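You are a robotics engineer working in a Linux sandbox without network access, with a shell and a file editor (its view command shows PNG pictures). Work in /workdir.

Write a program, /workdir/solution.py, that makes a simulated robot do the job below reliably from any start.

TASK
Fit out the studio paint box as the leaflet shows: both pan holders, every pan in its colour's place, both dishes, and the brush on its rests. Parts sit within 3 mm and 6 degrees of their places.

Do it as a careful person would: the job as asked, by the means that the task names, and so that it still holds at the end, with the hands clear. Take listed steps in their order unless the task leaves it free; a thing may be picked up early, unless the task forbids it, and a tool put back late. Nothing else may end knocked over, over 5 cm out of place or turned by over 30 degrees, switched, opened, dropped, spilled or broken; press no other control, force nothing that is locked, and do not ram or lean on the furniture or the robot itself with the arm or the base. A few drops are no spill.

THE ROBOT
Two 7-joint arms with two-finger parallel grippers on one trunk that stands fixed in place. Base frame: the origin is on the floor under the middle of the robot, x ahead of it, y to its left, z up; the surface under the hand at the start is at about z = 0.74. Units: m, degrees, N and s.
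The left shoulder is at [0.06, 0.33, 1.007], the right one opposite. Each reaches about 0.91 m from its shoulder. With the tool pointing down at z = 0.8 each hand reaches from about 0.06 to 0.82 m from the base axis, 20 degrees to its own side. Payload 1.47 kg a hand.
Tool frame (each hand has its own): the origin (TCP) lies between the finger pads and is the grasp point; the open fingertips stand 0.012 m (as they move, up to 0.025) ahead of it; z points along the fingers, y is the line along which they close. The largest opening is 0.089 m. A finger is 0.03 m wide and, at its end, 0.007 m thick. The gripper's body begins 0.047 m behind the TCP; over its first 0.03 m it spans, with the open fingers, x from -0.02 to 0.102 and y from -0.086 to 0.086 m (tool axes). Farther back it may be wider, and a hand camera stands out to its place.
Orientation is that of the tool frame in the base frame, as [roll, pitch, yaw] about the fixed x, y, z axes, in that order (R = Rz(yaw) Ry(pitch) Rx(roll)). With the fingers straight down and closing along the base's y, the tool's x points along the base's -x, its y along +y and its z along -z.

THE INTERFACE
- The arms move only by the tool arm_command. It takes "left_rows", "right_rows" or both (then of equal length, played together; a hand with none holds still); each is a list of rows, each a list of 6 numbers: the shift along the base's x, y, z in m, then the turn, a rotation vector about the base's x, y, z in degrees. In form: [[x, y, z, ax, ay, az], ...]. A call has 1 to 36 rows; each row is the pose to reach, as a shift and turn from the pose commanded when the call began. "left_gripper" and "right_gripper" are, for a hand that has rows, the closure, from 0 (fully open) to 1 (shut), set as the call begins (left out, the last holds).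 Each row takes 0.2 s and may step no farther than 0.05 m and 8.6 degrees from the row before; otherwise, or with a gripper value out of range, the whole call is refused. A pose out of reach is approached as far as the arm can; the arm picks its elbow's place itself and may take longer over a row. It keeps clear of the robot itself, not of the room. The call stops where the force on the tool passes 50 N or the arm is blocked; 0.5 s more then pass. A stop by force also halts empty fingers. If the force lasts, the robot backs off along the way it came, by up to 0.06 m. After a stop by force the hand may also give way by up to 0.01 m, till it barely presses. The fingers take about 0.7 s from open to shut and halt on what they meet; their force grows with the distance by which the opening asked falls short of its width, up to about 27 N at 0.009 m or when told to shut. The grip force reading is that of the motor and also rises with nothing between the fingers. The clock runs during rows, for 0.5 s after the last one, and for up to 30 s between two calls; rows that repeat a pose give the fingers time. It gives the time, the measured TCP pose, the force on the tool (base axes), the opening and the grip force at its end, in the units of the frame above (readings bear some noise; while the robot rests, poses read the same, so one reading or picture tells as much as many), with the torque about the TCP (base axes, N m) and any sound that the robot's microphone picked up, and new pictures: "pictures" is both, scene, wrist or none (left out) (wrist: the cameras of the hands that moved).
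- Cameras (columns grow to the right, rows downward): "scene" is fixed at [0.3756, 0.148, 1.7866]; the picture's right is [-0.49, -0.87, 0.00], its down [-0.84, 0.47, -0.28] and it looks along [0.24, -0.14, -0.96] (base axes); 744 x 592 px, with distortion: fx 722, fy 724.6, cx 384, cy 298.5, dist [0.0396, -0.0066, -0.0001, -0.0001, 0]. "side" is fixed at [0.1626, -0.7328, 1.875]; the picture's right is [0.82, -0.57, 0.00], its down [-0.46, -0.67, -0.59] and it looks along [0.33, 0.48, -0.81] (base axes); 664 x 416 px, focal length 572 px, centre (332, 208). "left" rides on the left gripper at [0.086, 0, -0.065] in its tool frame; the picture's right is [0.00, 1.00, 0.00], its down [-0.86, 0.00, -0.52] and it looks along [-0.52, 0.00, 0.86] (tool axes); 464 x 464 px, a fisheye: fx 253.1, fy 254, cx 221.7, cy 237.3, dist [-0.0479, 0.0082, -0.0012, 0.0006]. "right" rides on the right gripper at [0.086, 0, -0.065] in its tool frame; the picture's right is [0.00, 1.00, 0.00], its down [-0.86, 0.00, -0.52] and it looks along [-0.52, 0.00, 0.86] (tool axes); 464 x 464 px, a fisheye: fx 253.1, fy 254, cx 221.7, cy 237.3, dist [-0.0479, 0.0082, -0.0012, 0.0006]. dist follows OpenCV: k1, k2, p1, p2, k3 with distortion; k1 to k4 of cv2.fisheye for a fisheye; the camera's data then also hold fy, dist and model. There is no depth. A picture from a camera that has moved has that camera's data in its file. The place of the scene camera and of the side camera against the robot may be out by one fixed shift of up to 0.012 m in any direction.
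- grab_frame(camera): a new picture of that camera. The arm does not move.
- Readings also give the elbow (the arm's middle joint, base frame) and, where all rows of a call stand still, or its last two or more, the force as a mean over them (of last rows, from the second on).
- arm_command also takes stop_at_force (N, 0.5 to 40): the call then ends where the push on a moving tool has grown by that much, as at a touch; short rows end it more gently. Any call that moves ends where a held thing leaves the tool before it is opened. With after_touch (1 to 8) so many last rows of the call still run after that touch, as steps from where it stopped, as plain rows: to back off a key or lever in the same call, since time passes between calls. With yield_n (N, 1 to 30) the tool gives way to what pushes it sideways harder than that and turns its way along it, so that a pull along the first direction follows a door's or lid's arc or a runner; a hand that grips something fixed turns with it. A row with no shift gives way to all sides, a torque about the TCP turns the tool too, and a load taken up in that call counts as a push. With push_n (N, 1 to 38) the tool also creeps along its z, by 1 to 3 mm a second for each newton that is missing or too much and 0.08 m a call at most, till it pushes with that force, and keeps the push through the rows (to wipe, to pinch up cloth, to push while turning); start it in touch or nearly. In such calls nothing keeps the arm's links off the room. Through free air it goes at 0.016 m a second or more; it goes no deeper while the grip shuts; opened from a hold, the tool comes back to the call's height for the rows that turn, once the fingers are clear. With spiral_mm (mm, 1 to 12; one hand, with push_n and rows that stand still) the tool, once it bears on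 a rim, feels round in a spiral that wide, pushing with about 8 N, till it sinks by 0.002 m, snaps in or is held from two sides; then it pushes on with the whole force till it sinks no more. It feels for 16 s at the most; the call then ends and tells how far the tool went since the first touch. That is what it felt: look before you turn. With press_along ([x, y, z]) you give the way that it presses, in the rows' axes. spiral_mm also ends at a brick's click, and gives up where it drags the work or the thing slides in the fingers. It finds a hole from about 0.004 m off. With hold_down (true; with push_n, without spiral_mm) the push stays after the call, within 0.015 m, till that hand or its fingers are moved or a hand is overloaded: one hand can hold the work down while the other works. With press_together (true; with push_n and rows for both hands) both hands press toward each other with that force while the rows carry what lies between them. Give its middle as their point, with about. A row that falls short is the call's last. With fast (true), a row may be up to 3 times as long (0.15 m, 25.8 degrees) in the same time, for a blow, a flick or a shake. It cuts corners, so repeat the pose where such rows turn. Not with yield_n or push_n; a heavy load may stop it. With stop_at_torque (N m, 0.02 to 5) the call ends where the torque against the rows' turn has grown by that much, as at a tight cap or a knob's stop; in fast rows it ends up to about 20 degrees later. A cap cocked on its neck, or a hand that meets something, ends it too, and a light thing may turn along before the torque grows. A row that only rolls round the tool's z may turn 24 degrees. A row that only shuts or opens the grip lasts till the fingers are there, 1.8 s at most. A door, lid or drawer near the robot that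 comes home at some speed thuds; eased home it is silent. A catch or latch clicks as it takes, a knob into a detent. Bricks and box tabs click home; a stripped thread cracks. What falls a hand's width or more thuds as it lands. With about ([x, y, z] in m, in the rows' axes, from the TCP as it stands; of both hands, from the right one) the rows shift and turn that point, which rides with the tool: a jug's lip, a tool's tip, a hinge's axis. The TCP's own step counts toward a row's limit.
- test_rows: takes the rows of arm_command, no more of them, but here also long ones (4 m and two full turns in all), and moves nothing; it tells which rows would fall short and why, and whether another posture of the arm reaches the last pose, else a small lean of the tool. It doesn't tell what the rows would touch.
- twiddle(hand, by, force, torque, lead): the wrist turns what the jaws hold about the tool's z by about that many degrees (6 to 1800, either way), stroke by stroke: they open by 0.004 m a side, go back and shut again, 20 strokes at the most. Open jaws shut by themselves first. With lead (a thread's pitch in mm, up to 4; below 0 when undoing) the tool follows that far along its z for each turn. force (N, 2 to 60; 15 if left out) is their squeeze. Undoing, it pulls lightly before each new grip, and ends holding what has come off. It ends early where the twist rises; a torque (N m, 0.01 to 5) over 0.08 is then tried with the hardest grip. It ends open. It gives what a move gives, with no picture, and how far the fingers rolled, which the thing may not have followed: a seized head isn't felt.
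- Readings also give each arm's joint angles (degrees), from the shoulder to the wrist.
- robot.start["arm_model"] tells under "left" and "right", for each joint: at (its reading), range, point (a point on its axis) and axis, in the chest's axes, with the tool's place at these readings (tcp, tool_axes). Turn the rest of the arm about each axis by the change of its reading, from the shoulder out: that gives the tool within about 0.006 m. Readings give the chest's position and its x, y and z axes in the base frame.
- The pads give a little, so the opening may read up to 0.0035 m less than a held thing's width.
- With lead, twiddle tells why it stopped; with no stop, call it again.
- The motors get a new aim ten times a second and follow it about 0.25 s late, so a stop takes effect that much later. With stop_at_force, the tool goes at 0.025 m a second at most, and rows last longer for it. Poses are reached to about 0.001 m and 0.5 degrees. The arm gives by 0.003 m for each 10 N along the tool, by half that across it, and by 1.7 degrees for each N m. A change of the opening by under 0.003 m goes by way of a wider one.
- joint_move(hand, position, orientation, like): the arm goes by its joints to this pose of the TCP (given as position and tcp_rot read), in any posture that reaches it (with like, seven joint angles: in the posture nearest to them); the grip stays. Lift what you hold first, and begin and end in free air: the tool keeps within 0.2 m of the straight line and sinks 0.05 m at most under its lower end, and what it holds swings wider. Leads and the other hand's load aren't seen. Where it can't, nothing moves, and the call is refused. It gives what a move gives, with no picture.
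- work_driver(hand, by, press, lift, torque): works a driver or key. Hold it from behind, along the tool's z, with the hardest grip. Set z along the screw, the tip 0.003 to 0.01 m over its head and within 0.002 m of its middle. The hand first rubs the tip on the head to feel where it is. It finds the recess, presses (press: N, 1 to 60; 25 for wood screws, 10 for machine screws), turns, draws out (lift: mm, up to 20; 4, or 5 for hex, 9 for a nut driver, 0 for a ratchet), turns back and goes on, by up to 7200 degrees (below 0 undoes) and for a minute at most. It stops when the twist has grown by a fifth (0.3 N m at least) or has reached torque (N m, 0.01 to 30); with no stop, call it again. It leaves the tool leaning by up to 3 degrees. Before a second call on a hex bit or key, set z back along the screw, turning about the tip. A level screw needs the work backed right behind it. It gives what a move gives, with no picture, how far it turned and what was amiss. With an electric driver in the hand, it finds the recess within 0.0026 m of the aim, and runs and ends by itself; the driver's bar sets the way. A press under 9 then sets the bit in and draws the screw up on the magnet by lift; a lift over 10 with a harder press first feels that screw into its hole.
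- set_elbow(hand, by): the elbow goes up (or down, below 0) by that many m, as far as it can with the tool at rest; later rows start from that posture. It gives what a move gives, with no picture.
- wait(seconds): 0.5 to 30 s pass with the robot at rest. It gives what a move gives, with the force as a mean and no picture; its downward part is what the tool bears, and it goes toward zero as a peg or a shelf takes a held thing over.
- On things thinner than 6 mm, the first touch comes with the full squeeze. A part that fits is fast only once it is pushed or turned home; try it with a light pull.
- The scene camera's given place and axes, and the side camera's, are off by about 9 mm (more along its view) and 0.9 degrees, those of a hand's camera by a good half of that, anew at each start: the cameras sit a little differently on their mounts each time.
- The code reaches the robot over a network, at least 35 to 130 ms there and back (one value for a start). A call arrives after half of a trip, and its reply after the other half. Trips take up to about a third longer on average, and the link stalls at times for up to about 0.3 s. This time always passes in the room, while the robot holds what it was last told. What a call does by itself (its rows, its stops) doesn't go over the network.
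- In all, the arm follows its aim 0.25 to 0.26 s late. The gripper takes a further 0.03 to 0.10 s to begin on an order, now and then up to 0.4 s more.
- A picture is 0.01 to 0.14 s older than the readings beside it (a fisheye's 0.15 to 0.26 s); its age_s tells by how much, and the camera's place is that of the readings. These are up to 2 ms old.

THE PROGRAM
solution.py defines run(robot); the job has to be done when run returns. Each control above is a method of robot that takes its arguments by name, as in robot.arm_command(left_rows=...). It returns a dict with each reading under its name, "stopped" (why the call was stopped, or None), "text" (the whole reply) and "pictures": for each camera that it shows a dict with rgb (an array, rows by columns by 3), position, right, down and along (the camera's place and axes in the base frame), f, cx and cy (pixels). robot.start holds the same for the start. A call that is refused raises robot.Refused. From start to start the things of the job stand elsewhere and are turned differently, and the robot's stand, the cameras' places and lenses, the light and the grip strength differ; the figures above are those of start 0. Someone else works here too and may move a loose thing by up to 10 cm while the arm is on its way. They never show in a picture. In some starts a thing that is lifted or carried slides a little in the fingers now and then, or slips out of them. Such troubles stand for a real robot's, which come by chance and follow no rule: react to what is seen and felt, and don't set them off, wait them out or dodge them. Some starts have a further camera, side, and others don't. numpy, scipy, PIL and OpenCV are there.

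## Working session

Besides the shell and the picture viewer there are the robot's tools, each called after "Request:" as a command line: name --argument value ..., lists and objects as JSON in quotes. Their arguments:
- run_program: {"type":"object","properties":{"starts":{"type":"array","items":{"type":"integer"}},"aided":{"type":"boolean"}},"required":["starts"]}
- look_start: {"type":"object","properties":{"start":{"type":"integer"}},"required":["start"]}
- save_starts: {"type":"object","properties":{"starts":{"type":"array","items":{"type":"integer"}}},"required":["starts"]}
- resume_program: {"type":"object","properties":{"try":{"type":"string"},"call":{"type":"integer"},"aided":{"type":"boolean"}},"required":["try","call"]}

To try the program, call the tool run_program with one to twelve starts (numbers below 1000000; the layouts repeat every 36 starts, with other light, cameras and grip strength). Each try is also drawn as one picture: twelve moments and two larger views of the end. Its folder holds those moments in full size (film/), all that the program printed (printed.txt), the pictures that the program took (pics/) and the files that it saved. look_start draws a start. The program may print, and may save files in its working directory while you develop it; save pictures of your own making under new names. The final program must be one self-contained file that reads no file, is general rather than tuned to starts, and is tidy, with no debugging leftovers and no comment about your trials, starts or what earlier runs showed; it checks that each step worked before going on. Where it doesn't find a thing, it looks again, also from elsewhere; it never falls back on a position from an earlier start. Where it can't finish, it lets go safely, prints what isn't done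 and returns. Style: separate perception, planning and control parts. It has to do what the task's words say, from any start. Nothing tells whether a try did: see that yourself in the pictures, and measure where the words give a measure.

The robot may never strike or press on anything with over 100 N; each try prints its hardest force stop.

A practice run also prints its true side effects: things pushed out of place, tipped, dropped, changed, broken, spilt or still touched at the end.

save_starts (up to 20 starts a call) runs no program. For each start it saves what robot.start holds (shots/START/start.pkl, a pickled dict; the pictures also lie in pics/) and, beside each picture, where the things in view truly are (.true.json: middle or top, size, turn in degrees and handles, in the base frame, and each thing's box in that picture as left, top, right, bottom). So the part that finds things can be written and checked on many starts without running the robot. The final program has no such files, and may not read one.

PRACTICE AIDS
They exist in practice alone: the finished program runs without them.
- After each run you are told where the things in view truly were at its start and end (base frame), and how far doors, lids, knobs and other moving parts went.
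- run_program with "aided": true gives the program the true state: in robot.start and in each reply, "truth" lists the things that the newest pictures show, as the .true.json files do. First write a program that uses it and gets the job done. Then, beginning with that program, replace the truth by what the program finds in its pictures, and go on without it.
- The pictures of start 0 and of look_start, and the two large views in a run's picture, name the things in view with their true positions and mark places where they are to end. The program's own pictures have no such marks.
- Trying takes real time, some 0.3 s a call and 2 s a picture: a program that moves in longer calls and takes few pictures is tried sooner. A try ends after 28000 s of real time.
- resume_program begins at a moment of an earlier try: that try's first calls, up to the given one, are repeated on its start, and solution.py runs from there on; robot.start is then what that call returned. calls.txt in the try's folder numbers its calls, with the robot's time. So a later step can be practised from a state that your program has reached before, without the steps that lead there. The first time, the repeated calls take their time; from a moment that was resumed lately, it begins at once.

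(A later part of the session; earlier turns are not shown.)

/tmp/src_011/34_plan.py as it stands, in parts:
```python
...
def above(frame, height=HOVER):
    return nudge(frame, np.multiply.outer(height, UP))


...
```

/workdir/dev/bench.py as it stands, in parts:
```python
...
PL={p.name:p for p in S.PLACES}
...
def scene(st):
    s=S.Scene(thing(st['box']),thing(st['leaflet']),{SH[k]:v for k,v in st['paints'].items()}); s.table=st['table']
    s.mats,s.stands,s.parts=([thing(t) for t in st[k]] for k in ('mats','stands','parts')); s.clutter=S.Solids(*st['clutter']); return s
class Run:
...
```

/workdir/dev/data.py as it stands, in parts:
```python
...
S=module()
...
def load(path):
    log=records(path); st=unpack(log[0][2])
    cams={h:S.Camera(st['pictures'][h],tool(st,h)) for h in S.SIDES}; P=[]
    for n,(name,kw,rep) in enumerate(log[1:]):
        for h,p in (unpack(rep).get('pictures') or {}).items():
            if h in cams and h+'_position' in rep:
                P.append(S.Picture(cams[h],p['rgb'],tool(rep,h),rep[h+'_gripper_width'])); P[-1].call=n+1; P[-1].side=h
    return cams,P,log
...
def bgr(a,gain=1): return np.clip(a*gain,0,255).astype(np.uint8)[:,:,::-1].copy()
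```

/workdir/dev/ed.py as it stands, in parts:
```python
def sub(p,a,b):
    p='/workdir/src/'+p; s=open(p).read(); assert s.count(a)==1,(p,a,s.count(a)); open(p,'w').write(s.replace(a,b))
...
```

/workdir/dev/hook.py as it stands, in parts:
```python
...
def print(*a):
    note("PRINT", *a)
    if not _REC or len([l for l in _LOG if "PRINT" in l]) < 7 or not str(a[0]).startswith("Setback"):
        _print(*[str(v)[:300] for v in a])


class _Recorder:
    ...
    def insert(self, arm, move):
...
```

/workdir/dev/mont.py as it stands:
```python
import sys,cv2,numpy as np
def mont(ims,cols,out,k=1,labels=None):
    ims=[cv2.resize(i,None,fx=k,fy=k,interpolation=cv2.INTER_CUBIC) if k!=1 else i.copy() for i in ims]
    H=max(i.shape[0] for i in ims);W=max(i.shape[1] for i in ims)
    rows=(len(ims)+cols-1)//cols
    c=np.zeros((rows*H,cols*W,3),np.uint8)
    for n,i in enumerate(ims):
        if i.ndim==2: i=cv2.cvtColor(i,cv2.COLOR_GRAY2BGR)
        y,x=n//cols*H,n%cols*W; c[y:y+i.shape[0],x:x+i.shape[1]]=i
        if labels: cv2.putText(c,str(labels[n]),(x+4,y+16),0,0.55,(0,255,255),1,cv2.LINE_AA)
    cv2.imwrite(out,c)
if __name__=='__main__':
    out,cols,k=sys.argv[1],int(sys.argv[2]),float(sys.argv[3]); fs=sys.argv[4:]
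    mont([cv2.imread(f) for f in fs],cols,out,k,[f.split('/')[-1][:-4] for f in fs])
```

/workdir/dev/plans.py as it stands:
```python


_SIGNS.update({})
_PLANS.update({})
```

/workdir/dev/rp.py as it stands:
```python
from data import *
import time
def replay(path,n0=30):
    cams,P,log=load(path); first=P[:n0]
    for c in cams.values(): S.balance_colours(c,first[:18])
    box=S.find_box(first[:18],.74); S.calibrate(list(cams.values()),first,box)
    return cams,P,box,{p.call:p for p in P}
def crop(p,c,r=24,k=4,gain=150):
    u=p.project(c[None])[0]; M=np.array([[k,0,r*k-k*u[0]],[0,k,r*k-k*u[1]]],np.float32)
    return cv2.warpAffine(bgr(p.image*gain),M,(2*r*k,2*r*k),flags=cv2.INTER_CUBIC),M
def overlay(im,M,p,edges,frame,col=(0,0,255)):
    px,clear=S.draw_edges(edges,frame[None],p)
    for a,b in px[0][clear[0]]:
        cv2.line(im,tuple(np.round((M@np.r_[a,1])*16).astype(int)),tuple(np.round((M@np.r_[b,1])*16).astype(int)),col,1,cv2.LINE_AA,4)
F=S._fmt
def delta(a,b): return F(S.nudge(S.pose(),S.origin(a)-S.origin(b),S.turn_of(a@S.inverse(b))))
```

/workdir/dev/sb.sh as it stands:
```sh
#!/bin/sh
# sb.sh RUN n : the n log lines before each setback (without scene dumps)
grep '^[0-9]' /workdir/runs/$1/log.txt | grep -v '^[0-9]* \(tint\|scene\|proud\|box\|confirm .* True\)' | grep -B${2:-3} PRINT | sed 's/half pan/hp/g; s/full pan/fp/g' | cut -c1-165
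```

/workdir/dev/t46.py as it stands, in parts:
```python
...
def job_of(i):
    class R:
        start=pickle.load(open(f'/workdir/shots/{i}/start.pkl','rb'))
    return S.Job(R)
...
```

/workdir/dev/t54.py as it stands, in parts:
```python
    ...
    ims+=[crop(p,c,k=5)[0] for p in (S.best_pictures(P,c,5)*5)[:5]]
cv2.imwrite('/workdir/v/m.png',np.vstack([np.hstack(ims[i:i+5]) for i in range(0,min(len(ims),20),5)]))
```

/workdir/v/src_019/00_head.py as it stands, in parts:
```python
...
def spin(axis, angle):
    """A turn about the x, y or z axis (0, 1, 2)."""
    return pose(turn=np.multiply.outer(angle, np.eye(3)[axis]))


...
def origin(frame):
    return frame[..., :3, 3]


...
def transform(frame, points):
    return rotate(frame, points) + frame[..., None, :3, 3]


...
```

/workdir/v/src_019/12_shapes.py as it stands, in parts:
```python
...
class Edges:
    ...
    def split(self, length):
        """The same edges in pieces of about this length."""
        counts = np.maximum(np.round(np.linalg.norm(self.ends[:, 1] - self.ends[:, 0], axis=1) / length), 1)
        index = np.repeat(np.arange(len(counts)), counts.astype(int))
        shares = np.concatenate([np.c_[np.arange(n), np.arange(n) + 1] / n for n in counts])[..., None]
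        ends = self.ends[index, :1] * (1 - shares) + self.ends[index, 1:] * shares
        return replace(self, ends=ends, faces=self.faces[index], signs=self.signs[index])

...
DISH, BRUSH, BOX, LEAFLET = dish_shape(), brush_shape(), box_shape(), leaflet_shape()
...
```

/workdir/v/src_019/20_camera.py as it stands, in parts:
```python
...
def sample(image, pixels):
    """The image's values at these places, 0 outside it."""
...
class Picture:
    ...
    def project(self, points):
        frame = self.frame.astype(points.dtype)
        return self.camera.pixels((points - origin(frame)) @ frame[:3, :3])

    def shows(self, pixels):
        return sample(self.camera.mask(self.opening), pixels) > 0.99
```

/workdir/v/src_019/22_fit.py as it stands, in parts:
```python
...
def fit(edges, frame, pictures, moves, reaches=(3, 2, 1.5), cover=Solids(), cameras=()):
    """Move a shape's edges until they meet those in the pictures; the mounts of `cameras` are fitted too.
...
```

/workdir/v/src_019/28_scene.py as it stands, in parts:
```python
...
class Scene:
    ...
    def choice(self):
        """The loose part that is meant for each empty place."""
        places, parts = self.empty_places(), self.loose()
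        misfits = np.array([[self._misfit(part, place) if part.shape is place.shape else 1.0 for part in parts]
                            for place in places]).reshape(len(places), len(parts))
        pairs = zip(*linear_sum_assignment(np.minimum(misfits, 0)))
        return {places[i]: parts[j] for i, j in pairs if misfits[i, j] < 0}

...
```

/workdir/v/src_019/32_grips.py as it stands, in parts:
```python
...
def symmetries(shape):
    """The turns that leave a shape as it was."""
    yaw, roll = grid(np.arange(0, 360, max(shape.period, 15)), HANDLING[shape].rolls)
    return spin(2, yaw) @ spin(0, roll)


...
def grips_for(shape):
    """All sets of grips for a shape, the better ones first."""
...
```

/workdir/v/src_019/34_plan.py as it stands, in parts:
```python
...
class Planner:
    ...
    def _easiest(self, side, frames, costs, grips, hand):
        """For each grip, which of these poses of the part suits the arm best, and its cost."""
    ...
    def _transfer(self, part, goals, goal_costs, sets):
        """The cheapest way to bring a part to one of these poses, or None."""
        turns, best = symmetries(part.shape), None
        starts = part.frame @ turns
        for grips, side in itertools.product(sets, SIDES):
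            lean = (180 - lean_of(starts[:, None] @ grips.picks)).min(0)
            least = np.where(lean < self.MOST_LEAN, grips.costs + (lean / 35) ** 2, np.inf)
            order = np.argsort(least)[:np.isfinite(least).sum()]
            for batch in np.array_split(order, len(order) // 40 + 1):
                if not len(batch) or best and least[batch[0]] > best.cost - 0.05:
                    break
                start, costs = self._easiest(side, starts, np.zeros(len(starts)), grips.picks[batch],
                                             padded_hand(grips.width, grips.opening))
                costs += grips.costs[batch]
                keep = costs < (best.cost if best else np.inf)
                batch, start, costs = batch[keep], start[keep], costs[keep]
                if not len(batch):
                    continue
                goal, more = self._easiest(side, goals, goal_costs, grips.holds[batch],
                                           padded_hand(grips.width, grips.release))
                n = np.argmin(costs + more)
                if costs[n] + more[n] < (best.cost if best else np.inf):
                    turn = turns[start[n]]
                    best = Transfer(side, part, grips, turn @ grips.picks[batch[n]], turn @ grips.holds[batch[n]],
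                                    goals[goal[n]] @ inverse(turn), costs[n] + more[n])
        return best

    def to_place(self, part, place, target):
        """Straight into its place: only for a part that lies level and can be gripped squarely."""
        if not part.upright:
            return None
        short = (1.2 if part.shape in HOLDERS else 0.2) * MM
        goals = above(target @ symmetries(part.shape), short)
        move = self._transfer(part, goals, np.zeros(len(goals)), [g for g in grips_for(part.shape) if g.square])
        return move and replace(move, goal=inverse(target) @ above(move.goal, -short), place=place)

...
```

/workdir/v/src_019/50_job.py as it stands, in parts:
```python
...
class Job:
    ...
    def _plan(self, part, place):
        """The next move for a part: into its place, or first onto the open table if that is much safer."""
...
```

Request:
run_program --starts '[66,67,68,69,71,36,37,38,39,40]' --aided true

```text
start 66: the program ran to its end; ended at 878 s after 312 calls; force stops 0; side effects: none; picture: runs/019_start66/film.png
truly, at the start (base frame, m): studio paint box middle [0.56, 0.045, 0.755], turned -83.0 degrees; full pan holder middle [0.678, 0.312, 0.77], turned -90.0 degrees; yellow full pan middle [0.401, 0.277, 0.745], turned -101.0 degrees; orange full pan middle [0.706, 0.157, 0.745], turned 0.0 degrees; red full pan middle [0.499, 0.469, 0.745], turned 180.0 degrees; pink full pan middle [0.713, 0.45, 0.745], turned -93.0 degrees; purple full pan middle [0.838, 0.361, 0.745], turned -156.0 degrees; blue full pan middle [0.654, 0.472, 0.745], turned -39.0 degrees; green full pan middle [0.395, 0.197, 0.745], turned -76.0 degrees; half pan holder middle [0.74, 0.312, 0.77], turned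 -90.0 degrees; cream half pan middle [0.366, -0.119, 0.745], turned -180.0 degrees; gold half pan middle [0.751, -0.063, 0.745], turned 105.0 degrees; brown half pan middle [0.397, -0.194, 0.745], turned 65.0 degrees; green half pan middle [0.498, -0.181, 0.745], turned 11.0 degrees; teal half pan middle [0.637, -0.262, 0.754], turned 135.0 degrees; blue half pan middle [0.827, -0.224, 0.745], turned 167.0 degrees
truly, at the end (base frame, m): studio paint box middle [0.559, 0.046, 0.755], turned -83.0 degrees; full pan holder middle [0.615, 0.053, 0.765], turned -83.0 degrees; yellow full pan middle [0.605, 0.131, 0.763], turned -82.0 degrees; orange full pan middle [0.608, 0.105, 0.763], turned -83.0 degrees; red full pan middle [0.612, 0.08, 0.763], turned 97.0 degrees; pink full pan middle [0.615, 0.053, 0.763], turned 97.0 degrees; purple full pan middle [0.619, 0.027, 0.763], turned 97.0 degrees; blue full pan middle [0.622, 0.001, 0.763], turned -83.0 degrees; green full pan middle [0.626, -0.025, 0.763], turned -83.0 degrees; half pan holder middle [0.565, 0.047, 0.765], turned -83.0 degrees; cream half pan middle [0.554, 0.127, 0.763], turned 97.0 degrees; gold half pan middle [0.557, 0.104, 0.763], turned 97.0 degrees; brown half pan middle [0.56, 0.081, 0.763], turned 97.0 degrees; green half pan middle [0.563, 0.059, 0.763], turned 97.0 degrees; teal half pan middle [0.566, 0.036, 0.763], turned -83.0 degrees; blue half pan middle [0.569, 0.012, 0.763], turned -83.0 degrees
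The paint box is fitted out.
calls 313 real 1089s cpu 63s

start 67: the program ran to its end; ended at 866 s after 316 calls; force stops 0; side effects: none; picture: runs/019_start67/film.png
truly, at the start (base frame, m): studio paint box middle [0.564, -0.001, 0.755], turned -94.0 degrees; full pan holder middle [0.678, 0.262, 0.77], turned -90.0 degrees; yellow full pan middle [0.733, -0.056, 0.745], turned -126.0 degrees; orange full pan middle [0.442, 0.359, 0.745], turned -141.0 degrees; red full pan middle [0.373, 0.133, 0.745], turned -101.0 degrees; pink full pan middle [0.622, 0.285, 0.754], turned 39.0 degrees; purple full pan middle [0.696, 0.041, 0.745], turned -148.0 degrees; blue full pan middle [0.463, 0.208, 0.745], turned -70.0 degrees; green full pan middle [0.563, 0.339, 0.754], turned 66.0 degrees; half pan holder middle [0.74, 0.262, 0.77], turned -90.0 degrees; cream half pan middle [0.338, -0.159, 0.745], turned 127.0 degrees; gold half pan middle [0.494, -0.381, 0.745], turned -174.0 degrees; brown half pan middle [0.715, -0.397, 0.745], turned -7.0 degrees; green half pan middle [0.564, -0.148, 0.754], turned 93.0 degrees; teal half pan middle [0.451, -0.149, 0.745], turned 98.0 degrees; blue half pan middle [0.594, -0.405, 0.745], turned -6.0 degrees
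truly, at the end (base frame, m): studio paint box middle [0.563, -0.001, 0.755], turned -94.0 degrees; full pan holder middle [0.619, -0.006, 0.765], turned -94.0 degrees; yellow full pan middle [0.626, 0.073, 0.763], turned -94.0 degrees; orange full pan middle [0.623, 0.046, 0.763], turned 86.0 degrees; red full pan middle [0.621, 0.02, 0.763], turned -95.0 degrees; pink full pan middle [0.619, -0.006, 0.763], turned -95.0 degrees; purple full pan middle [0.617, -0.033, 0.763], turned 85.0 degrees; blue full pan middle [0.615, -0.058, 0.763], turned -94.0 degrees; green full pan middle [0.613, -0.085, 0.763], turned -95.0 degrees; half pan holder middle [0.568, -0.001, 0.765], turned -94.0 degrees; cream half pan middle [0.574, 0.08, 0.763], turned 86.0 degrees; gold half pan middle [0.573, 0.056, 0.763], turned -95.0 degrees; brown half pan middle [0.571, 0.033, 0.763], turned 86.0 degrees; green half pan middle [0.569, 0.011, 0.763], turned -94.0 degrees; teal half pan middle [0.568, -0.013, 0.763], turned 86.0 degrees; blue half pan middle [0.566, -0.036, 0.763], turned 85.0 degrees
Setback: the half pan is not where it was seen.
The paint box is fitted out.
calls 317 real 1131s cpu 87s

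start 68: the program ran to its end; ended at 813 s after 299 calls; force stops 0; side effects: none; picture: runs/019_start68/film.png
truly, at the start (base frame, m): studio paint box middle [0.566, -0.092, 0.755], turned -90.0 degrees; full pan holder middle [0.678, 0.162, 0.77], turned -90.0 degrees; yellow full pan middle [0.493, 0.268, 0.745], turned -57.0 degrees; orange full pan middle [0.432, 0.223, 0.745], turned -171.0 degrees; red full pan middle [0.475, 0.078, 0.745], turned 85.0 degrees; pink full pan middle [0.712, 0.295, 0.749], turned 84.0 degrees; purple full pan middle [0.725, -0.024, 0.745], turned -46.0 degrees; blue full pan middle [0.378, 0.078, 0.745], turned 81.0 degrees; green full pan middle [0.604, 0.192, 0.754], turned 103.0 degrees; half pan holder middle [0.74, 0.162, 0.77], turned -90.0 degrees; cream half pan middle [0.425, -0.219, 0.745], turned 54.0 degrees; gold half pan middle [0.487, -0.333, 0.745], turned -102.0 degrees; brown half pan middle [0.723, -0.097, 0.745], turned 143.0 degrees; green half pan middle [0.599, -0.355, 0.754], turned 144.0 degrees; teal half pan middle [0.583, -0.486, 0.745], turned 89.0 degrees; blue half pan middle [0.838, -0.365, 0.745], turned -75.0 degrees
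truly, at the end (base frame, m): studio paint box middle [0.565, -0.093, 0.755], turned -90.0 degrees; full pan holder middle [0.622, -0.093, 0.765], turned -90.0 degrees; yellow full pan middle [0.622, -0.014, 0.763], turned -90.0 degrees; orange full pan middle [0.622, -0.04, 0.763], turned 90.0 degrees; red full pan middle [0.622, -0.066, 0.763], turned 90.0 degrees; pink full pan middle [0.622, -0.093, 0.763], turned 90.0 degrees; purple full pan middle [0.622, -0.119, 0.763], turned -90.0 degrees; blue full pan middle [0.622, -0.145, 0.763], turned 90.0 degrees; green full pan middle [0.622, -0.172, 0.763], turned 91.0 degrees; half pan holder middle [0.571, -0.093, 0.765], turned 90.0 degrees; cream half pan middle [0.571, -0.012, 0.763], turned 90.0 degrees; gold half pan middle [0.571, -0.035, 0.763], turned 90.0 degrees; brown half pan middle [0.571, -0.058, 0.763], turned -90.0 degrees; green half pan middle [0.571, -0.081, 0.763], turned -90.0 degrees; teal half pan middle [0.571, -0.105, 0.763], turned 89.0 degrees; blue half pan middle [0.571, -0.128, 0.763], turned -89.0 degrees
The paint box is fitted out.
calls 300 real 1071s cpu 69s

start 69: the program ran to its end; ended at 758 s after 283 calls; force stops 0; side effects: none; picture: runs/019_start69/film.png
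truly, at the start (base frame, m): studio paint box middle [0.464, -0.03, 0.755], turned -174.0 degrees; full pan holder middle [0.68, 0.252, 0.77], turned -91.0 degrees; yellow full pan middle [0.453, 0.104, 0.745], turned -115.0 degrees; orange full pan middle [0.623, 0.247, 0.754], turned 19.0 degrees; red full pan middle [0.431, 0.384, 0.745], turned 45.0 degrees; pink full pan middle [0.397, 0.288, 0.745], turned -175.0 degrees; purple full pan middle [0.524, 0.097, 0.745], turned -70.0 degrees; blue full pan middle [0.513, 0.435, 0.745], turned 104.0 degrees; green full pan middle [0.465, 0.21, 0.745], turned 18.0 degrees; half pan holder middle [0.742, 0.25, 0.77], turned -91.0 degrees; cream half pan middle [0.769, -0.296, 0.748], turned -157.0 degrees; gold half pan middle [0.664, -0.081, 0.745], turned 155.0 degrees; brown half pan middle [0.75, -0.362, 0.754], turned -17.0 degrees; green half pan middle [0.439, -0.219, 0.745], turned -52.0 degrees; teal half pan middle [0.654, -0.036, 0.745], turned -54.0 degrees; blue half pan middle [0.714, -0.098, 0.745], turned -172.0 degrees
truly, at the end (base frame, m): studio paint box middle [0.465, -0.03, 0.755], turned -174.0 degrees; full pan holder middle [0.47, -0.086, 0.765], turned 6.0 degrees; yellow full pan middle [0.549, -0.078, 0.763], turned 6.0 degrees; orange full pan middle [0.523, -0.081, 0.763], turned 5.0 degrees; red full pan middle [0.497, -0.083, 0.763], turned 5.0 degrees; pink full pan middle [0.471, -0.086, 0.763], turned -174.0 degrees; purple full pan middle [0.444, -0.088, 0.763], turned 5.0 degrees; blue full pan middle [0.418, -0.091, 0.763], turned -174.0 degrees; green full pan middle [0.392, -0.094, 0.763], turned 6.0 degrees; half pan holder middle [0.465, -0.035, 0.765], turned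 6.0 degrees; cream half pan middle [0.546, -0.027, 0.763], turned -174.0 degrees; gold half pan middle [0.523, -0.029, 0.763], turned -175.0 degrees; brown half pan middle [0.5, -0.031, 0.763], turned 5.0 degrees; green half pan middle [0.477, -0.034, 0.763], turned 6.0 degrees; teal half pan middle [0.454, -0.036, 0.763], turned 5.0 degrees; blue half pan middle [0.431, -0.038, 0.763], turned -174.0 degrees
The paint box is fitted out.
calls 284 real 1001s cpu 66s

start 71: the program ran to its end; ended at 1027 s after 366 calls; force stops 0; side effects: none; picture: runs/019_start71/film.png
truly, at the start (base frame, m): studio paint box middle [0.62, -0.014, 0.755], turned -3.0 degrees; full pan holder middle [0.678, 0.262, 0.77], turned -90.0 degrees; yellow full pan middle [0.571, 0.456, 0.745], turned 41.0 degrees; orange full pan middle [0.454, 0.275, 0.745], turned -137.0 degrees; red full pan middle [0.583, 0.205, 0.754], turned 82.0 degrees; pink full pan middle [0.591, 0.369, 0.754], turned -138.0 degrees; purple full pan middle [0.845, 0.282, 0.745], turned -149.0 degrees; blue full pan middle [0.55, 0.159, 0.754], turned -140.0 degrees; green full pan middle [0.376, 0.14, 0.745], turned 95.0 degrees; half pan holder middle [0.74, 0.262, 0.77], turned -90.0 degrees; cream half pan middle [0.684, -0.129, 0.745], turned -85.0 degrees; gold half pan middle [0.58, -0.199, 0.754], turned -55.0 degrees; brown half pan middle [0.43, -0.24, 0.745], turned 71.0 degrees; green half pan middle [0.699, -0.234, 0.754], turned 37.0 degrees; teal half pan middle [0.449, -0.282, 0.745], turned -82.0 degrees; blue half pan middle [0.545, -0.336, 0.754], turned 54.0 degrees
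truly, at the end (base frame, m): studio paint box middle [0.62, -0.014, 0.755], turned -3.0 degrees; full pan holder middle [0.623, 0.042, 0.765], turned -3.0 degrees; yellow full pan middle [0.545, 0.046, 0.763], turned -3.0 degrees; orange full pan middle [0.571, 0.044, 0.763], turned 177.0 degrees; red full pan middle [0.597, 0.043, 0.763], turned 176.0 degrees; pink full pan middle [0.624, 0.041, 0.763], turned 177.0 degrees; purple full pan middle [0.65, 0.04, 0.763], turned -3.0 degrees; blue full pan middle [0.677, 0.039, 0.763], turned 177.0 degrees; green full pan middle [0.703, 0.037, 0.763], turned 178.0 degrees; half pan holder middle [0.621, -0.009, 0.765], turned -3.0 degrees; cream half pan middle [0.54, -0.004, 0.763], turned 176.0 degrees; gold half pan middle [0.563, -0.006, 0.763], turned -3.0 degrees; brown half pan middle [0.586, -0.007, 0.763], turned -3.0 degrees; green half pan middle [0.609, -0.009, 0.763], turned -4.0 degrees; teal half pan middle [0.632, -0.01, 0.763], turned -3.0 degrees; blue half pan middle [0.655, -0.011, 0.763], turned -3.0 degrees
Setback: the full pan is not where it was seen.
Setback: no way was found to fill half pan 8.
The paint box is fitted out.
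calls 367 real 1349s cpu 172s

start 36: the program ran to its end; ended at 1038 s after 365 calls; force stops 0; side effects: none; picture: runs/019_start36/film.png
truly, at the start (base frame, m): studio paint box middle [0.571, -0.046, 0.755], turned -93.0 degrees; full pan holder middle [0.728, 0.212, 0.77], turned -90.0 degrees; yellow full pan middle [0.866, 0.235, 0.745], turned -59.0 degrees; orange full pan middle [0.498, 0.241, 0.745], turned -38.0 degrees; red full pan middle [0.698, -0.074, 0.745], turned -17.0 degrees; pink full pan middle [0.678, 0.176, 0.754], turned 105.0 degrees; purple full pan middle [0.741, 0.387, 0.745], turned -47.0 degrees; blue full pan middle [0.498, 0.382, 0.745], turned -136.0 degrees; green full pan middle [0.532, 0.305, 0.745], turned -59.0 degrees; half pan holder middle [0.79, 0.212, 0.77], turned -90.0 degrees; cream half pan middle [0.737, -0.411, 0.754], turned 91.0 degrees; gold half pan middle [0.768, -0.091, 0.745], turned -87.0 degrees; brown half pan middle [0.739, 0.033, 0.745], turned 18.0 degrees; green half pan middle [0.727, -0.206, 0.754], turned -19.0 degrees; teal half pan middle [0.558, -0.217, 0.749], turned 118.0 degrees; blue half pan middle [0.696, -0.457, 0.745], turned -144.0 degrees
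truly, at the end (base frame, m): studio paint box middle [0.571, -0.046, 0.755], turned -93.0 degrees; full pan holder middle [0.627, -0.049, 0.765], turned -93.0 degrees; yellow full pan middle [0.631, 0.03, 0.763], turned -93.0 degrees; orange full pan middle [0.63, 0.004, 0.763], turned -93.0 degrees; red full pan middle [0.628, -0.022, 0.763], turned 87.0 degrees; pink full pan middle [0.627, -0.049, 0.763], turned 87.0 degrees; purple full pan middle [0.626, -0.075, 0.763], turned -93.0 degrees; blue full pan middle [0.625, -0.102, 0.763], turned 87.0 degrees; green full pan middle [0.624, -0.128, 0.763], turned -92.0 degrees; half pan holder middle [0.576, -0.047, 0.765], turned 87.0 degrees; cream half pan middle [0.58, 0.034, 0.763], turned -93.0 degrees; gold half pan middle [0.578, 0.011, 0.763], turned -93.0 degrees; brown half pan middle [0.577, -0.012, 0.763], turned -93.0 degrees; green half pan middle [0.577, -0.035, 0.763], turned 88.0 degrees; teal half pan middle [0.576, -0.058, 0.763], turned -93.0 degrees; blue half pan middle [0.574, -0.081, 0.763], turned -92.0 degrees
Setback: the fingers do not hold the full pan as they should.
The paint box is fitted out.
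calls 366 real 1241s cpu 90s

start 37: the program ran to its end; ended at 860 s after 327 calls; force stops 0; side effects: none; picture: runs/019_start37/film.png
truly, at the start (base frame, m): studio paint box middle [0.462, 0.038, 0.755], turned 177.0 degrees; full pan holder middle [0.678, 0.312, 0.77], turned -90.0 degrees; yellow full pan middle [0.751, 0.086, 0.745], turned -17.0 degrees; orange full pan middle [0.612, 0.467, 0.745], turned 121.0 degrees; red full pan middle [0.388, 0.179, 0.745], turned -118.0 degrees; pink full pan middle [0.672, 0.172, 0.745], turned 33.0 degrees; purple full pan middle [0.745, 0.166, 0.745], turned 70.0 degrees; blue full pan middle [0.452, 0.478, 0.745], turned -152.0 degrees; green full pan middle [0.675, 0.06, 0.745], turned -69.0 degrees; half pan holder middle [0.74, 0.312, 0.77], turned -90.0 degrees; cream half pan middle [0.53, -0.229, 0.754], turned -57.0 degrees; gold half pan middle [0.676, -0.145, 0.754], turned 91.0 degrees; brown half pan middle [0.639, -0.32, 0.754], turned 155.0 degrees; green half pan middle [0.479, -0.14, 0.745], turned 11.0 degrees; teal half pan middle [0.687, -0.256, 0.754], turned 142.0 degrees; blue half pan middle [0.709, -0.315, 0.754], turned -44.0 degrees
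truly, at the end (base frame, m): studio paint box middle [0.463, 0.039, 0.755], turned 177.0 degrees; full pan holder middle [0.461, -0.017, 0.765], turned -3.0 degrees; yellow full pan middle [0.54, -0.022, 0.763], turned -3.0 degrees; orange full pan middle [0.514, -0.02, 0.763], turned 177.0 degrees; red full pan middle [0.487, -0.019, 0.763], turned -3.0 degrees; pink full pan middle [0.461, -0.018, 0.763], turned -3.0 degrees; purple full pan middle [0.434, -0.016, 0.763], turned -3.0 degrees; blue full pan middle [0.408, -0.014, 0.763], turned 177.0 degrees; green full pan middle [0.381, -0.014, 0.763], turned -3.0 degrees; half pan holder middle [0.463, 0.034, 0.765], turned -3.0 degrees; cream half pan middle [0.545, 0.03, 0.763], turned -3.0 degrees; gold half pan middle [0.521, 0.031, 0.763], turned 177.0 degrees; brown half pan middle [0.498, 0.032, 0.763], turned 177.0 degrees; green half pan middle [0.475, 0.033, 0.763], turned -3.0 degrees; teal half pan middle [0.452, 0.035, 0.763], turned 178.0 degrees; blue half pan middle [0.429, 0.036, 0.763], turned -3.0 degrees
Setback: the fingers do not hold the half pan as they should.
The paint box is fitted out.
calls 328 real 1161s cpu 87s

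start 38: the program ran to its end; ended at 721 s after 268 calls; force stops 0; side effects: none; picture: runs/019_start38/film.png
truly, at the start (base frame, m): studio paint box middle [0.522, -0.073, 0.755], turned -174.0 degrees; full pan holder middle [0.678, 0.162, 0.77], turned -90.0 degrees; yellow full pan middle [0.726, -0.078, 0.745], turned 170.0 degrees; orange full pan middle [0.603, 0.112, 0.754], turned -95.0 degrees; red full pan middle [0.533, 0.373, 0.745], turned -35.0 degrees; pink full pan middle [0.589, 0.347, 0.745], turned 42.0 degrees; purple full pan middle [0.531, 0.243, 0.754], turned 162.0 degrees; blue full pan middle [0.8, 0.201, 0.745], turned -174.0 degrees; green full pan middle [0.383, 0.108, 0.745], turned -27.0 degrees; half pan holder middle [0.74, 0.162, 0.77], turned -90.0 degrees; cream half pan middle [0.557, -0.36, 0.754], turned -90.0 degrees; gold half pan middle [0.708, -0.222, 0.745], turned -44.0 degrees; brown half pan middle [0.408, -0.233, 0.745], turned 104.0 degrees; green half pan middle [0.701, -0.13, 0.745], turned 153.0 degrees; teal half pan middle [0.527, -0.195, 0.745], turned 147.0 degrees; blue half pan middle [0.642, -0.231, 0.745], turned -79.0 degrees
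truly, at the end (base frame, m): studio paint box middle [0.522, -0.073, 0.755], turned -174.0 degrees; full pan holder middle [0.528, -0.129, 0.765], turned 6.0 degrees; yellow full pan middle [0.607, -0.121, 0.763], turned -174.0 degrees; orange full pan middle [0.581, -0.124, 0.763], turned -174.0 degrees; red full pan middle [0.555, -0.126, 0.763], turned 6.0 degrees; pink full pan middle [0.528, -0.129, 0.763], turned 6.0 degrees; purple full pan middle [0.502, -0.132, 0.763], turned -174.0 degrees; blue full pan middle [0.476, -0.134, 0.763], turned -174.0 degrees; green full pan middle [0.45, -0.136, 0.763], turned -174.0 degrees; half pan holder middle [0.523, -0.077, 0.765], turned 6.0 degrees; cream half pan middle [0.604, -0.069, 0.763], turned 6.0 degrees; gold half pan middle [0.581, -0.071, 0.763], turned 6.0 degrees; brown half pan middle [0.558, -0.074, 0.763], turned -174.0 degrees; green half pan middle [0.535, -0.076, 0.763], turned -175.0 degrees; teal half pan middle [0.512, -0.079, 0.763], turned -174.0 degrees; blue half pan middle [0.489, -0.08, 0.763], turned 5.0 degrees
The paint box is fitted out.
calls 269 real 1012s cpu 66s

start 39: the program ran to its end; ended at 891 s after 319 calls; force stops 0; side effects: none; picture: runs/019_start39/film.png
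truly, at the start (base frame, m): studio paint box middle [0.57, 0.0, 0.755], turned -90.0 degrees; full pan holder middle [0.678, 0.262, 0.77], turned -90.0 degrees; yellow full pan middle [0.624, 0.368, 0.754], turned -23.0 degrees; orange full pan middle [0.61, 0.132, 0.749], turned 95.0 degrees; red full pan middle [0.398, 0.198, 0.745], turned 177.0 degrees; pink full pan middle [0.345, 0.362, 0.745], turned -9.0 degrees; purple full pan middle [0.719, 0.104, 0.745], turned 91.0 degrees; blue full pan middle [0.397, 0.273, 0.745], turned 32.0 degrees; green full pan middle [0.64, 0.319, 0.754], turned -167.0 degrees; half pan holder middle [0.74, 0.262, 0.77], turned -90.0 degrees; cream half pan middle [0.692, -0.04, 0.745], turned -148.0 degrees; gold half pan middle [0.44, -0.167, 0.745], turned -87.0 degrees; brown half pan middle [0.745, -0.025, 0.745], turned 115.0 degrees; green half pan middle [0.835, -0.309, 0.745], turned -114.0 degrees; teal half pan middle [0.735, -0.171, 0.754], turned 158.0 degrees; blue half pan middle [0.499, -0.37, 0.745], turned 73.0 degrees
truly, at the end (base frame, m): studio paint box middle [0.57, 0.0, 0.755], turned -90.0 degrees; full pan holder middle [0.626, 0.0, 0.765], turned -90.0 degrees; yellow full pan middle [0.627, 0.079, 0.763], turned -90.0 degrees; orange full pan middle [0.626, 0.053, 0.763], turned 90.0 degrees; red full pan middle [0.626, 0.026, 0.763], turned 89.0 degrees; pink full pan middle [0.626, -0.001, 0.763], turned -90.0 degrees; purple full pan middle [0.627, -0.027, 0.763], turned 90.0 degrees; blue full pan middle [0.626, -0.054, 0.763], turned -90.0 degrees; green full pan middle [0.626, -0.08, 0.763], turned 90.0 degrees; half pan holder middle [0.575, 0.0, 0.765], turned -90.0 degrees;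 cream half pan middle [0.576, 0.081, 0.763], turned -91.0 degrees; gold half pan middle [0.575, 0.057, 0.763], turned -90.0 degrees; brown half pan middle [0.575, 0.034, 0.763], turned 90.0 degrees; green half pan middle [0.575, 0.011, 0.763], turned -90.0 degrees; teal half pan middle [0.575, -0.012, 0.763], turned -90.0 degrees; blue half pan middle [0.575, -0.035, 0.763], turned -90.0 degrees
Setback: the full pan is not where it was seen.
The paint box is fitted out.
calls 320 real 1112s cpu 98s

start 40: the program ran to its end; ended at 1105 s after 399 calls; force stops 0; side effects: none; picture: runs/019_start40/film.png
truly, at the start (base frame, m): studio paint box middle [0.469, -0.078, 0.755], turned -178.0 degrees; full pan holder middle [0.728, 0.212, 0.77], turned -90.0 degrees; yellow full pan middle [0.731, 0.357, 0.745], turned -88.0 degrees; orange full pan middle [0.69, 0.313, 0.754], turned 160.0 degrees; red full pan middle [0.922, 0.228, 0.745], turned -131.0 degrees; pink full pan middle [0.671, 0.172, 0.754], turned 1.0 degrees; purple full pan middle [0.652, 0.099, 0.754], turned 79.0 degrees; blue full pan middle [0.776, -0.041, 0.745], turned -47.0 degrees; green full pan middle [0.607, 0.372, 0.745], turned -176.0 degrees; half pan holder middle [0.79, 0.212, 0.77], turned -90.0 degrees; cream half pan middle [0.491, -0.245, 0.745], turned 58.0 degrees; gold half pan middle [0.743, -0.185, 0.748], turned -90.0 degrees; brown half pan middle [0.738, -0.14, 0.745], turned 117.0 degrees; green half pan middle [0.446, -0.461, 0.745], turned 22.0 degrees; teal half pan middle [0.79, -0.235, 0.754], turned 33.0 degrees; blue half pan middle [0.666, -0.246, 0.754], turned -114.0 degrees
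truly, at the end (base frame, m): studio paint box middle [0.47, -0.077, 0.755], turned -179.0 degrees; full pan holder middle [0.472, -0.133, 0.765], turned 1.0 degrees; yellow full pan middle [0.551, -0.131, 0.763], turned 2.0 degrees; orange full pan middle [0.525, -0.132, 0.763], turned -178.0 degrees; red full pan middle [0.498, -0.133, 0.763], turned -178.0 degrees; pink full pan middle [0.472, -0.133, 0.763], turned 2.0 degrees; purple full pan middle [0.445, -0.134, 0.763], turned -179.0 degrees; blue full pan middle [0.419, -0.134, 0.763], turned 1.0 degrees; green full pan middle [0.393, -0.135, 0.763], turned -179.0 degrees; half pan holder middle [0.471, -0.082, 0.765], turned -179.0 degrees; cream half pan middle [0.552, -0.08, 0.763], turned 1.0 degrees; gold half pan middle [0.528, -0.081, 0.763], turned -179.0 degrees; brown half pan middle [0.505, -0.081, 0.763], turned -179.0 degrees; green half pan middle [0.483, -0.082, 0.763], turned 1.0 degrees; teal half pan middle [0.459, -0.083, 0.763], turned 2.0 degrees; blue half pan middle [0.436, -0.082, 0.763], turned -179.0 degrees
Setback: the left hand stopped short (stopped in row 7 (left hand): the held thing left the tool; the commanded pose is now the measured one).
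Setback: the left hand stopped short (stopped in row 11 (left hand): the held thing left the tool; the commanded pose is now the measured one).
The paint box is fitted out.
calls 400 real 1384s cpu 113s
```

```bash
cd /workdir; ls runs/019_start71/film | tail -5; sh dev/sb.sh 019_start71 2; grep -n "missing\|half pan 8" runs/019_start71/log.txt | cut -c1-160
cat > dev/ends.py <<'EOF'
# rectified top view of the box from the last look-over pictures of runs
from data import *
from rp import *
out=[]
for d in sorted(glob.glob('/workdir/runs/'+sys.argv[1])):
    cams,P,box,C=replay(d); V=[p for p in P[-12:]]
    fr,q=S.fit(S.BOX.edges,box.frame,V,S.SLIDING,(8,5,3,2))
    u,v=np.meshgrid(np.arange(-120,120,.6),np.arange(88,-88,-.6)); pts=S.transform(fr,np.c_[u.ravel(),v.ravel(),0*u.ravel()+10]*S.MM).reshape(u.shape+(3,))
    best=sorted(V,key=lambda p:-p.shows(p.project(pts[::8,::8])).mean()+.3*np.linalg.norm((p.eye-S.origin(fr))[:2]))[0]
    im=bgr(S.sample(best.image,best.project(pts))*150); cv2.putText(im,d.split('/')[-1],(4,14),0,.5,(0,0,255),1); out.append(im)
while len(out)%4: out.append(0*out[0])
cv2.imwrite('/workdir/v/m.png',np.vstack([np.hstack(out[i:i+4]) for i in range(0,len(out),4)]))
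EOF
cd dev && python ends.py '019_*'
```

```text
07_439s.png
08_544s.png
09_673s.png
10_926s.png
11_1027s.png
92 carry left <fp 454.6,275.3,744.3 y43 l0 q0.96> -> fp 2 w30/44 lean0 cost0.11 tip[-3. -0.  0.]
93 track fp [-3.8 0.9 0.0|0.0 0.0 -6.6] -0.01
93 PRINT Setback: the fp is not where it was seen.
--
248 insert [0.2 0.1 -0.2|-0.1 0.1 0.1]
250 track hp holder [0.2 0.2 0.0|0.0 0.0 0.0] 0.80
250 PRINT Setback: no way was found to fill hp 8.
--
349 insert [-0.1 -0.3 -0.1|-0.1 0.1 -0.3]
351 track box [-0.7 0.1 0.0|0.0 0.0 0.1] 0.98
366 PRINT The paint box is fitted out.
75:   missing ['half pan 8'] clutter 158
189:   missing ['half pan 8'] clutter 156
300:   missing ['half pan 8'] clutter 157
418:250 PRINT Setback: no way was found to fill half pan 8.
630:   half pan 8 <half pan 878.5,-258.7,744.3 y61 l0 q0.87>
638:   missing [] clutter 147
639:298 carry right <half pan 878.5,-258.7,744.3 y61 l0 q0.87> -> aside[400.0 0.0 747.4|0.5 15.0 -3.4] w19/30 lean42 cost5.88 tip[-9. -0. -0.]
644:310 carry right <half pan 405.2,-0.2,744.3 y-3 l0 q1.01> -> half pan 8 w19/33 lean6 cost0.87 tip[-3.  -0.   1.5]
650:318 tint half pan 8 [0.19 0.26 0.14 0.24 0.21 0.2  0.09 0.01]
651:318 confirm half pan 8 True 1 [-0.2 0.3 0.0|0.0 0.0 0.4] 1.00
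723:365 tint half pan 8 [0.24 0.27 0.16 0.27 0.25 0.25 0.15 0.05]
725:365 confirm half pan 8 True 5 [-0.0 0.6 0.0|0.0 0.0 0.4] 1.09
```

View /workdir/v/m.png

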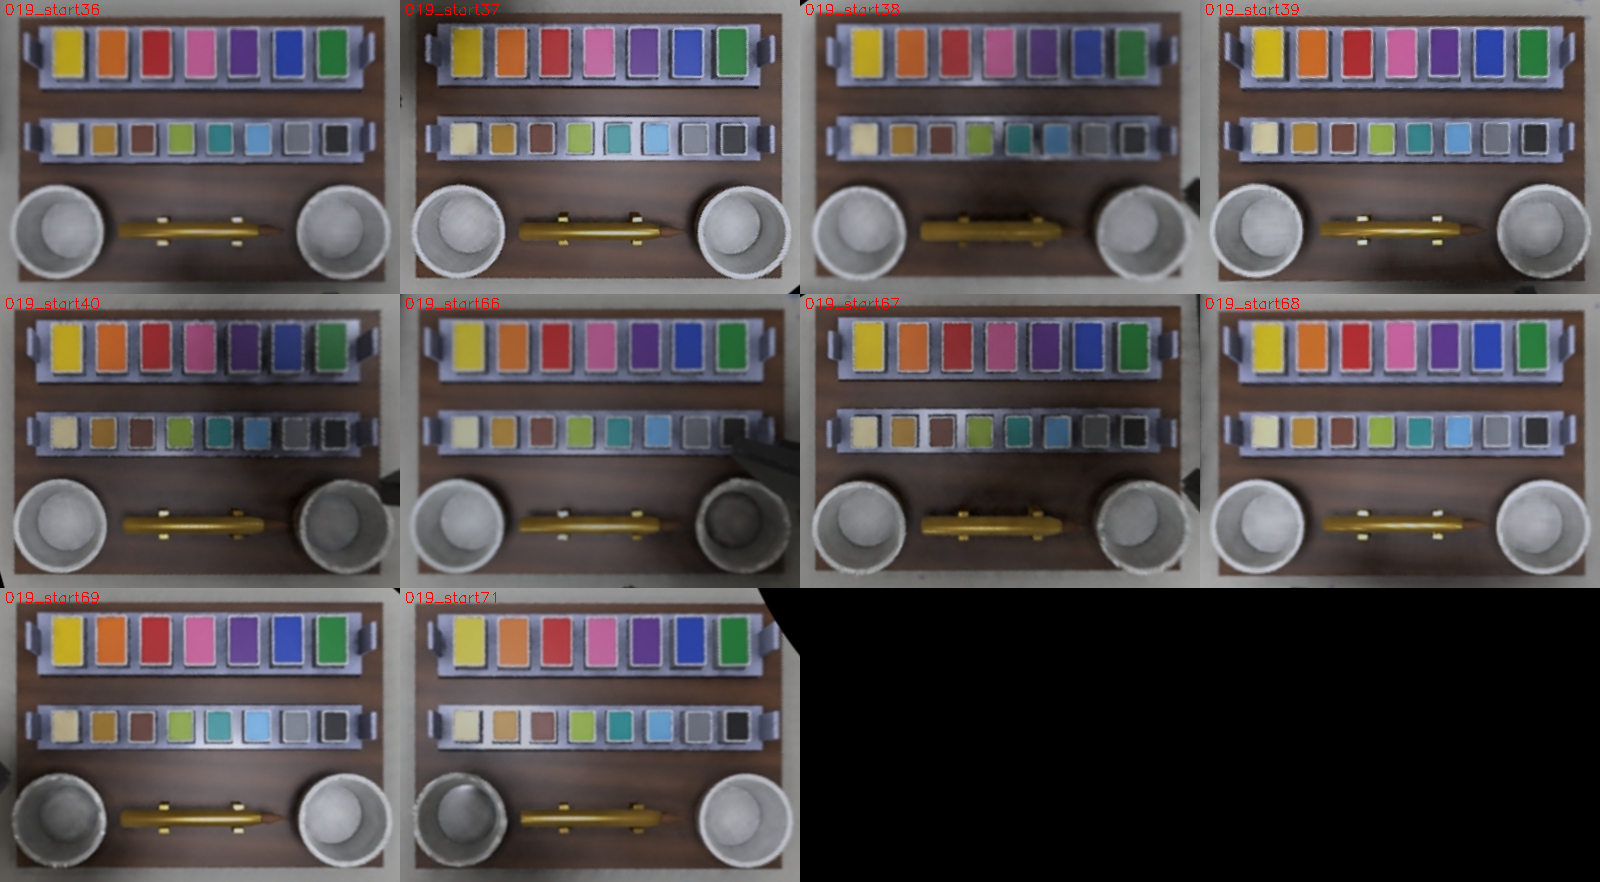

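```bash
cd /workdir && cat dev/mkplans.py; python - <<'EOF'
import sys; sys.path.insert(0,'dev')
import pickle
for n in (36,37,66):
    a=pickle.load(open(f'runs/019_start{n}/rec.pkl','rb'))[2]; b=pickle.load(open(f'shots/{n%36}/start.pkl','rb'))
    print(n,a['left_position'],b['left_position'])
EOF
grep -h "carry.*brush\|carry.*dish" runs/019_*/log.txt | cut -c1-150 | head -32; ls v/src_01*/99_plans.txt; for f in v/src_01[5-7]/99_plans.txt; do grep PLANS $f | cut -c1-1500; done
```

```text
import sys
signs=eval(open('/workdir/dev/signs.txt').read()); plans=eval(sys.stdin.read() or '{}')
open('/workdir/dev/plans.py','w').write('\n\n_SIGNS.update(%r)\n_PLANS.update(%r)\n'%({k:v for k,v in signs.items() if v in plans},plans))
36 [0.4396, 0.1447, 1.0411] [0.3751, 0.1128, 1.0753]
37 [0.4727, 0.1369, 1.0386] [0.448, 0.1157, 0.9871]
66 [0.3969, 0.2379, 1.066] [0.4689, 0.21, 0.9881]
320 carry right <dish 488.1,-279.0,750.3 y-2 l0 q0.68> -> dish 1 w54/68 lean0 cost0.13 tip[-0. -0. -1.]
331 carry right <dish 511.3,-383.6,750.6 y-0 l0 q0.66> -> dish 2 w54/68 lean0 cost0.11 tip[-0. -0. -1.]
342 carry right <brush 781.6,-311.9,759.7 y-90 l0 q0.86> -> brush w10/24 lean10 cost0.23 tip[-0.  0. -4.]
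270 carry right <dish 736.8,-89.8,757.8 y-1 l23 q0.72> -> aside[370.0 -120.0 751.3|0.0 0.0 102.1] w54/68 lean7 cost1.08 tip[-0.  0. -1.]
286 carry right <dish 853.4,-281.6,750.8 y-12 l0 q0.70> -> dish 1 w54/68 lean20 cost1.30 tip[-0.  0.  2.]
294 carry right <dish 369.7,-119.9,751.1 y-2 l0 q0.75> -> dish 2 w54/68 lean0 cost0.25 tip[-0. -0. -1.]
305 carry right <brush 731.6,-211.4,759.8 y-90 l0 q0.87> -> brush w10/24 lean0 cost0.32 tip[ 0.  0. -4.]
223 carry right <dish 821.6,-399.6,750.2 y-6 l0 q0.68> -> dish 1 w54/68 lean20 cost0.87 tip[-0. -0. -1.]
235 carry right <dish 388.2,-393.5,749.6 y-7 l0 q0.62> -> dish 2 w54/68 lean0 cost0.15 tip[-0. -0. -1.]
246 carry right <brush 731.9,-361.3,760.2 y-90 l0 q0.85> -> brush w10/24 lean0 cost0.15 tip[ 0.  0. -4.]
275 carry right <dish 603.8,-280.9,759.2 y-11 l0 q0.82> -> dish 1 w54/68 lean0 cost0.22 tip[-0. -0. -1.]
286 carry right <dish 566.8,-383.1,759.1 y-9 l0 q0.75> -> dish 2 w54/68 lean0 cost0.11 tip[-0. -0. -1.]
297 carry right <brush 742.4,-281.5,759.7 y-91 l0 q0.87> -> brush w10/24 lean0 cost0.15 tip[ 0.  0. -4.]
352 carry right <dish 670.2,-172.8,750.6 y-8 l0 q0.72> -> dish 1 w54/68 lean0 cost0.11 tip[-0. -0. -1.]
363 carry right <dish 579.1,-266.2,760.1 y-5 l0 q0.72> -> dish 2 w54/68 lean0 cost0.11 tip[-0. -0. -1.]
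374 carry right <brush 782.4,-309.2,760.6 y-90 l0 q0.86> -> brush w10/24 lean10 cost0.45 tip[-0.  0. -4.]
264 carry left <dish 718.4,84.4,750.3 y-6 l0 q0.66> -> dish 1 w54/68 lean0 cost0.23 tip[ 0.  0. -1.]
276 carry right <dish 727.0,-314.6,759.7 y-6 l0 q0.72> -> dish 2 w54/68 lean0 cost0.11 tip[-0. -0. -1.]
287 carry right <brush 731.6,-211.6,760.3 y-90 l0 q0.84> -> brush w10/24 lean0 cost0.18 tip[ 0.  0. -4.]
271 carry right <dish 861.3,-298.7,750.9 y-6 l0 q0.76> -> dish 1 w54/68 lean30 cost2.09 tip[ 0. -0.  2.]
282 carry right <dish 551.0,-221.7,759.8 y-15 l0 q0.75> -> dish 2 w54/68 lean0 cost0.11 tip[-0. -0. -1.]
293 carry right <brush 731.6,-260.9,760.1 y-90 l0 q0.86> -> brush w10/24 lean0 cost0.15 tip[ 0.  0. -4.]
250 carry right <dish 631.8,-276.7,759.7 y-10 l0 q0.76> -> dish 1 w54/68 lean0 cost0.11 tip[-0. -0. -1.]
262 carry right <dish 695.3,-460.5,760.2 y2 l0 q0.77> -> dish 2 w54/68 lean0 cost0.11 tip[-0. -0. -1.]
273 carry right <brush 731.7,-360.8,760.4 y-90 l0 q0.86> -> brush w10/24 lean0 cost0.16 tip[ 0.  0. -4.]
239 carry right <dish 663.1,-159.0,759.3 y-7 l0 q0.69> -> dish 1 w54/68 lean0 cost0.12 tip[-0. -0. -1.]
250 carry right <dish 668.1,-366.7,759.5 y-13 l0 q0.72> -> dish 2 w54/68 lean0 cost0.11 tip[-0. -0. -1.]
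261 carry right <brush 731.7,-261.0,760.6 y-90 l0 q0.85> -> brush w10/24 lean0 cost0.22 tip[ 0.  0. -4.]
321 carry right <dish 406.0,-152.6,750.1 y-7 l0 q0.67> -> dish 1 w54/68 lean0 cost0.11 tip[-0. -0. -1.]
332 carry right <dish 633.1,-280.8,759.8 y-6 l0 q0.79> -> dish 2 w54/68 lean0 cost0.11 tip[-0. -0. -1.]
343 carry right <brush 731.7,-261.6,759.5 y-90 l0 q0.86> -> brush w10/24 lean0 cost0.15 tip[-0. -0. -4.]
v/src_017/99_plans.txt
v/src_018/99_plans.txt
v/src_019/99_plans.txt
_PLANS.update({1: {'full pan 2': (1.7, 0), 'full pan 4': (0, 1.8), 'full pan 6': (3, 0), 'half pan 1': (0, -1.7), 'half pan 3': (-1.7, 0), 'half pan 5': (0, 3), 'half pan 7': (1.7, 1.7), 'dish 1': (3, 0)}, 2: {'half pan holder': 1.0, 'full pan 3': 1.0, 'full pan 6': 0.9, 'half pan 2': 0.92, 'half pan 6': 1.0, 'dish 1': 0.95, 'brush': 0.9}})
```

```bash
cd /workdir/dev && python - <<'EOF'
from ed import *
sub('34_plan.py','''                start, costs = self._easiest(side, starts, np.zeros(len(starts)), grips.picks[batch],
''','''                start, costs = self._easiest(side, starts, turn_costs, grips.picks[batch],
''')
sub('34_plan.py','''        turns, best = symmetries(part.shape), None
        starts = part.frame @ turns
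''','''        turns, turn_costs = symmetries(part.shape)
        starts, best = part.frame @ turns, None
''')
sub('34_plan.py','''        goals = above(target @ symmetries(part.shape), short)
        move = self._transfer(part, goals, np.zeros(len(goals)), [g for g in grips_for(part.shape) if g.square])
''','''        turns, costs = symmetries(part.shape)
        move = self._transfer(part, above(target @ turns, short), costs, [g for g in grips_for(part.shape) if g.square])
''')
sub('32_grips.py','''    """The turns that leave a shape as it was."""
''','''    """The turns that leave a shape as it was, and their costs: the same side is best kept uppermost."""
''')
sub('32_grips.py','''    return spin(2, yaw) @ spin(0, roll)
''','''    return spin(2, yaw) @ spin(0, roll), np.abs(roll) / 15
''')
EOF
grep -n "symmetries" ../src/*.py | cut -c1-120
python mkplans.py <<'EOF'
{5: {'full pan holder': 0.5, 'half pan holder': 0.9, 'dish 1': 0.6, 'dish 2': 0.9},
8: {'brush': 0.5, 'dish 1': 1.0, 'full pan 7': 0.85, 'half pan 8': 0.85},
9: {'full pan 5': 0.9, 'full pan 7': 0.95, 'half pan 7': 0.9, 'half pan 8': 0.95, 'half pan 1': 0.7},
13: {'full pan holder': 0.85, 'dish 2': 0.85, 'brush': 0.85},
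14: {'half pan holder': 0.75, 'full pan 1': 0.4, 'full pan 2': 0.6, 'half pan 3': 0.5, 'half pan 4': 0.75, 'dish 1': 0.8},
16: {'full pan holder': (0, 3), 'half pan holder': (3, 0), 'full pan 3': (3,0), 'half pan 4': (0,3), 'dish 2': (0, 4), 'brush': (0, 5)},
19: {'dish 1': 0.75, 'dish 2': 0.7, 'brush': 1.0},
21: {'full pan 4': 0.8, 'full pan 6': 0.75, 'half pan 2': 0.8, 'half pan 5': 0.85, 'half pan 7': 0.8},
26: {'full pan holder': 0.7, 'half pan holder': 1.0, 'dish 2': 1.0}}
EOF
cd .. && sh dev/build.sh && mkdir -p v/src_020 && cp src/*.py v/src_020/ && cp dev/plans.py v/src_020/99_plans.txt; cd dev; python - <<'EOF'
from bench import *
from t46 import job_of
for name in ('018_start17','018_start28','018_start23'):
    R=Run(name); job=job_of(R.start); st=[s for s in R.steps if s['kind']=='update'][-1]; job.worker.scene=sc=scene(st['after'])
    part=sc.choice()[PL['brush']]; m=job._plan(part,PL['brush']); print(F(m),F(m.goal))
EOF
```

```text
../src/32_grips.py:34:def symmetries(shape):
../src/34_plan.py:78:        turns, turn_costs = symmetries(part.shape)
../src/34_plan.py:108:        turns, costs = symmetries(part.shape)
right <brush 731.7,-212.2,760.2 y-90 l0 q0.85> -> brush w10/24 lean0 cost0.15 tip[-0. -0. -4.] [0.0 0.0 0.0|0.0 0.0 -0.0]
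right <brush 731.8,-261.3,760.8 y-90 l0 q0.87> -> brush w10/24 lean0 cost0.15 tip[-0. -0. -4.] [0.0 0.0 0.0|0.0 0.0 -0.0]
right <brush 731.8,-362.1,760.4 y-90 l0 q0.84> -> brush w10/24 lean0 cost0.15 tip[ 0.  0. -4.] [0.0 0.0 0.0|0.0 0.0 0.0]
```

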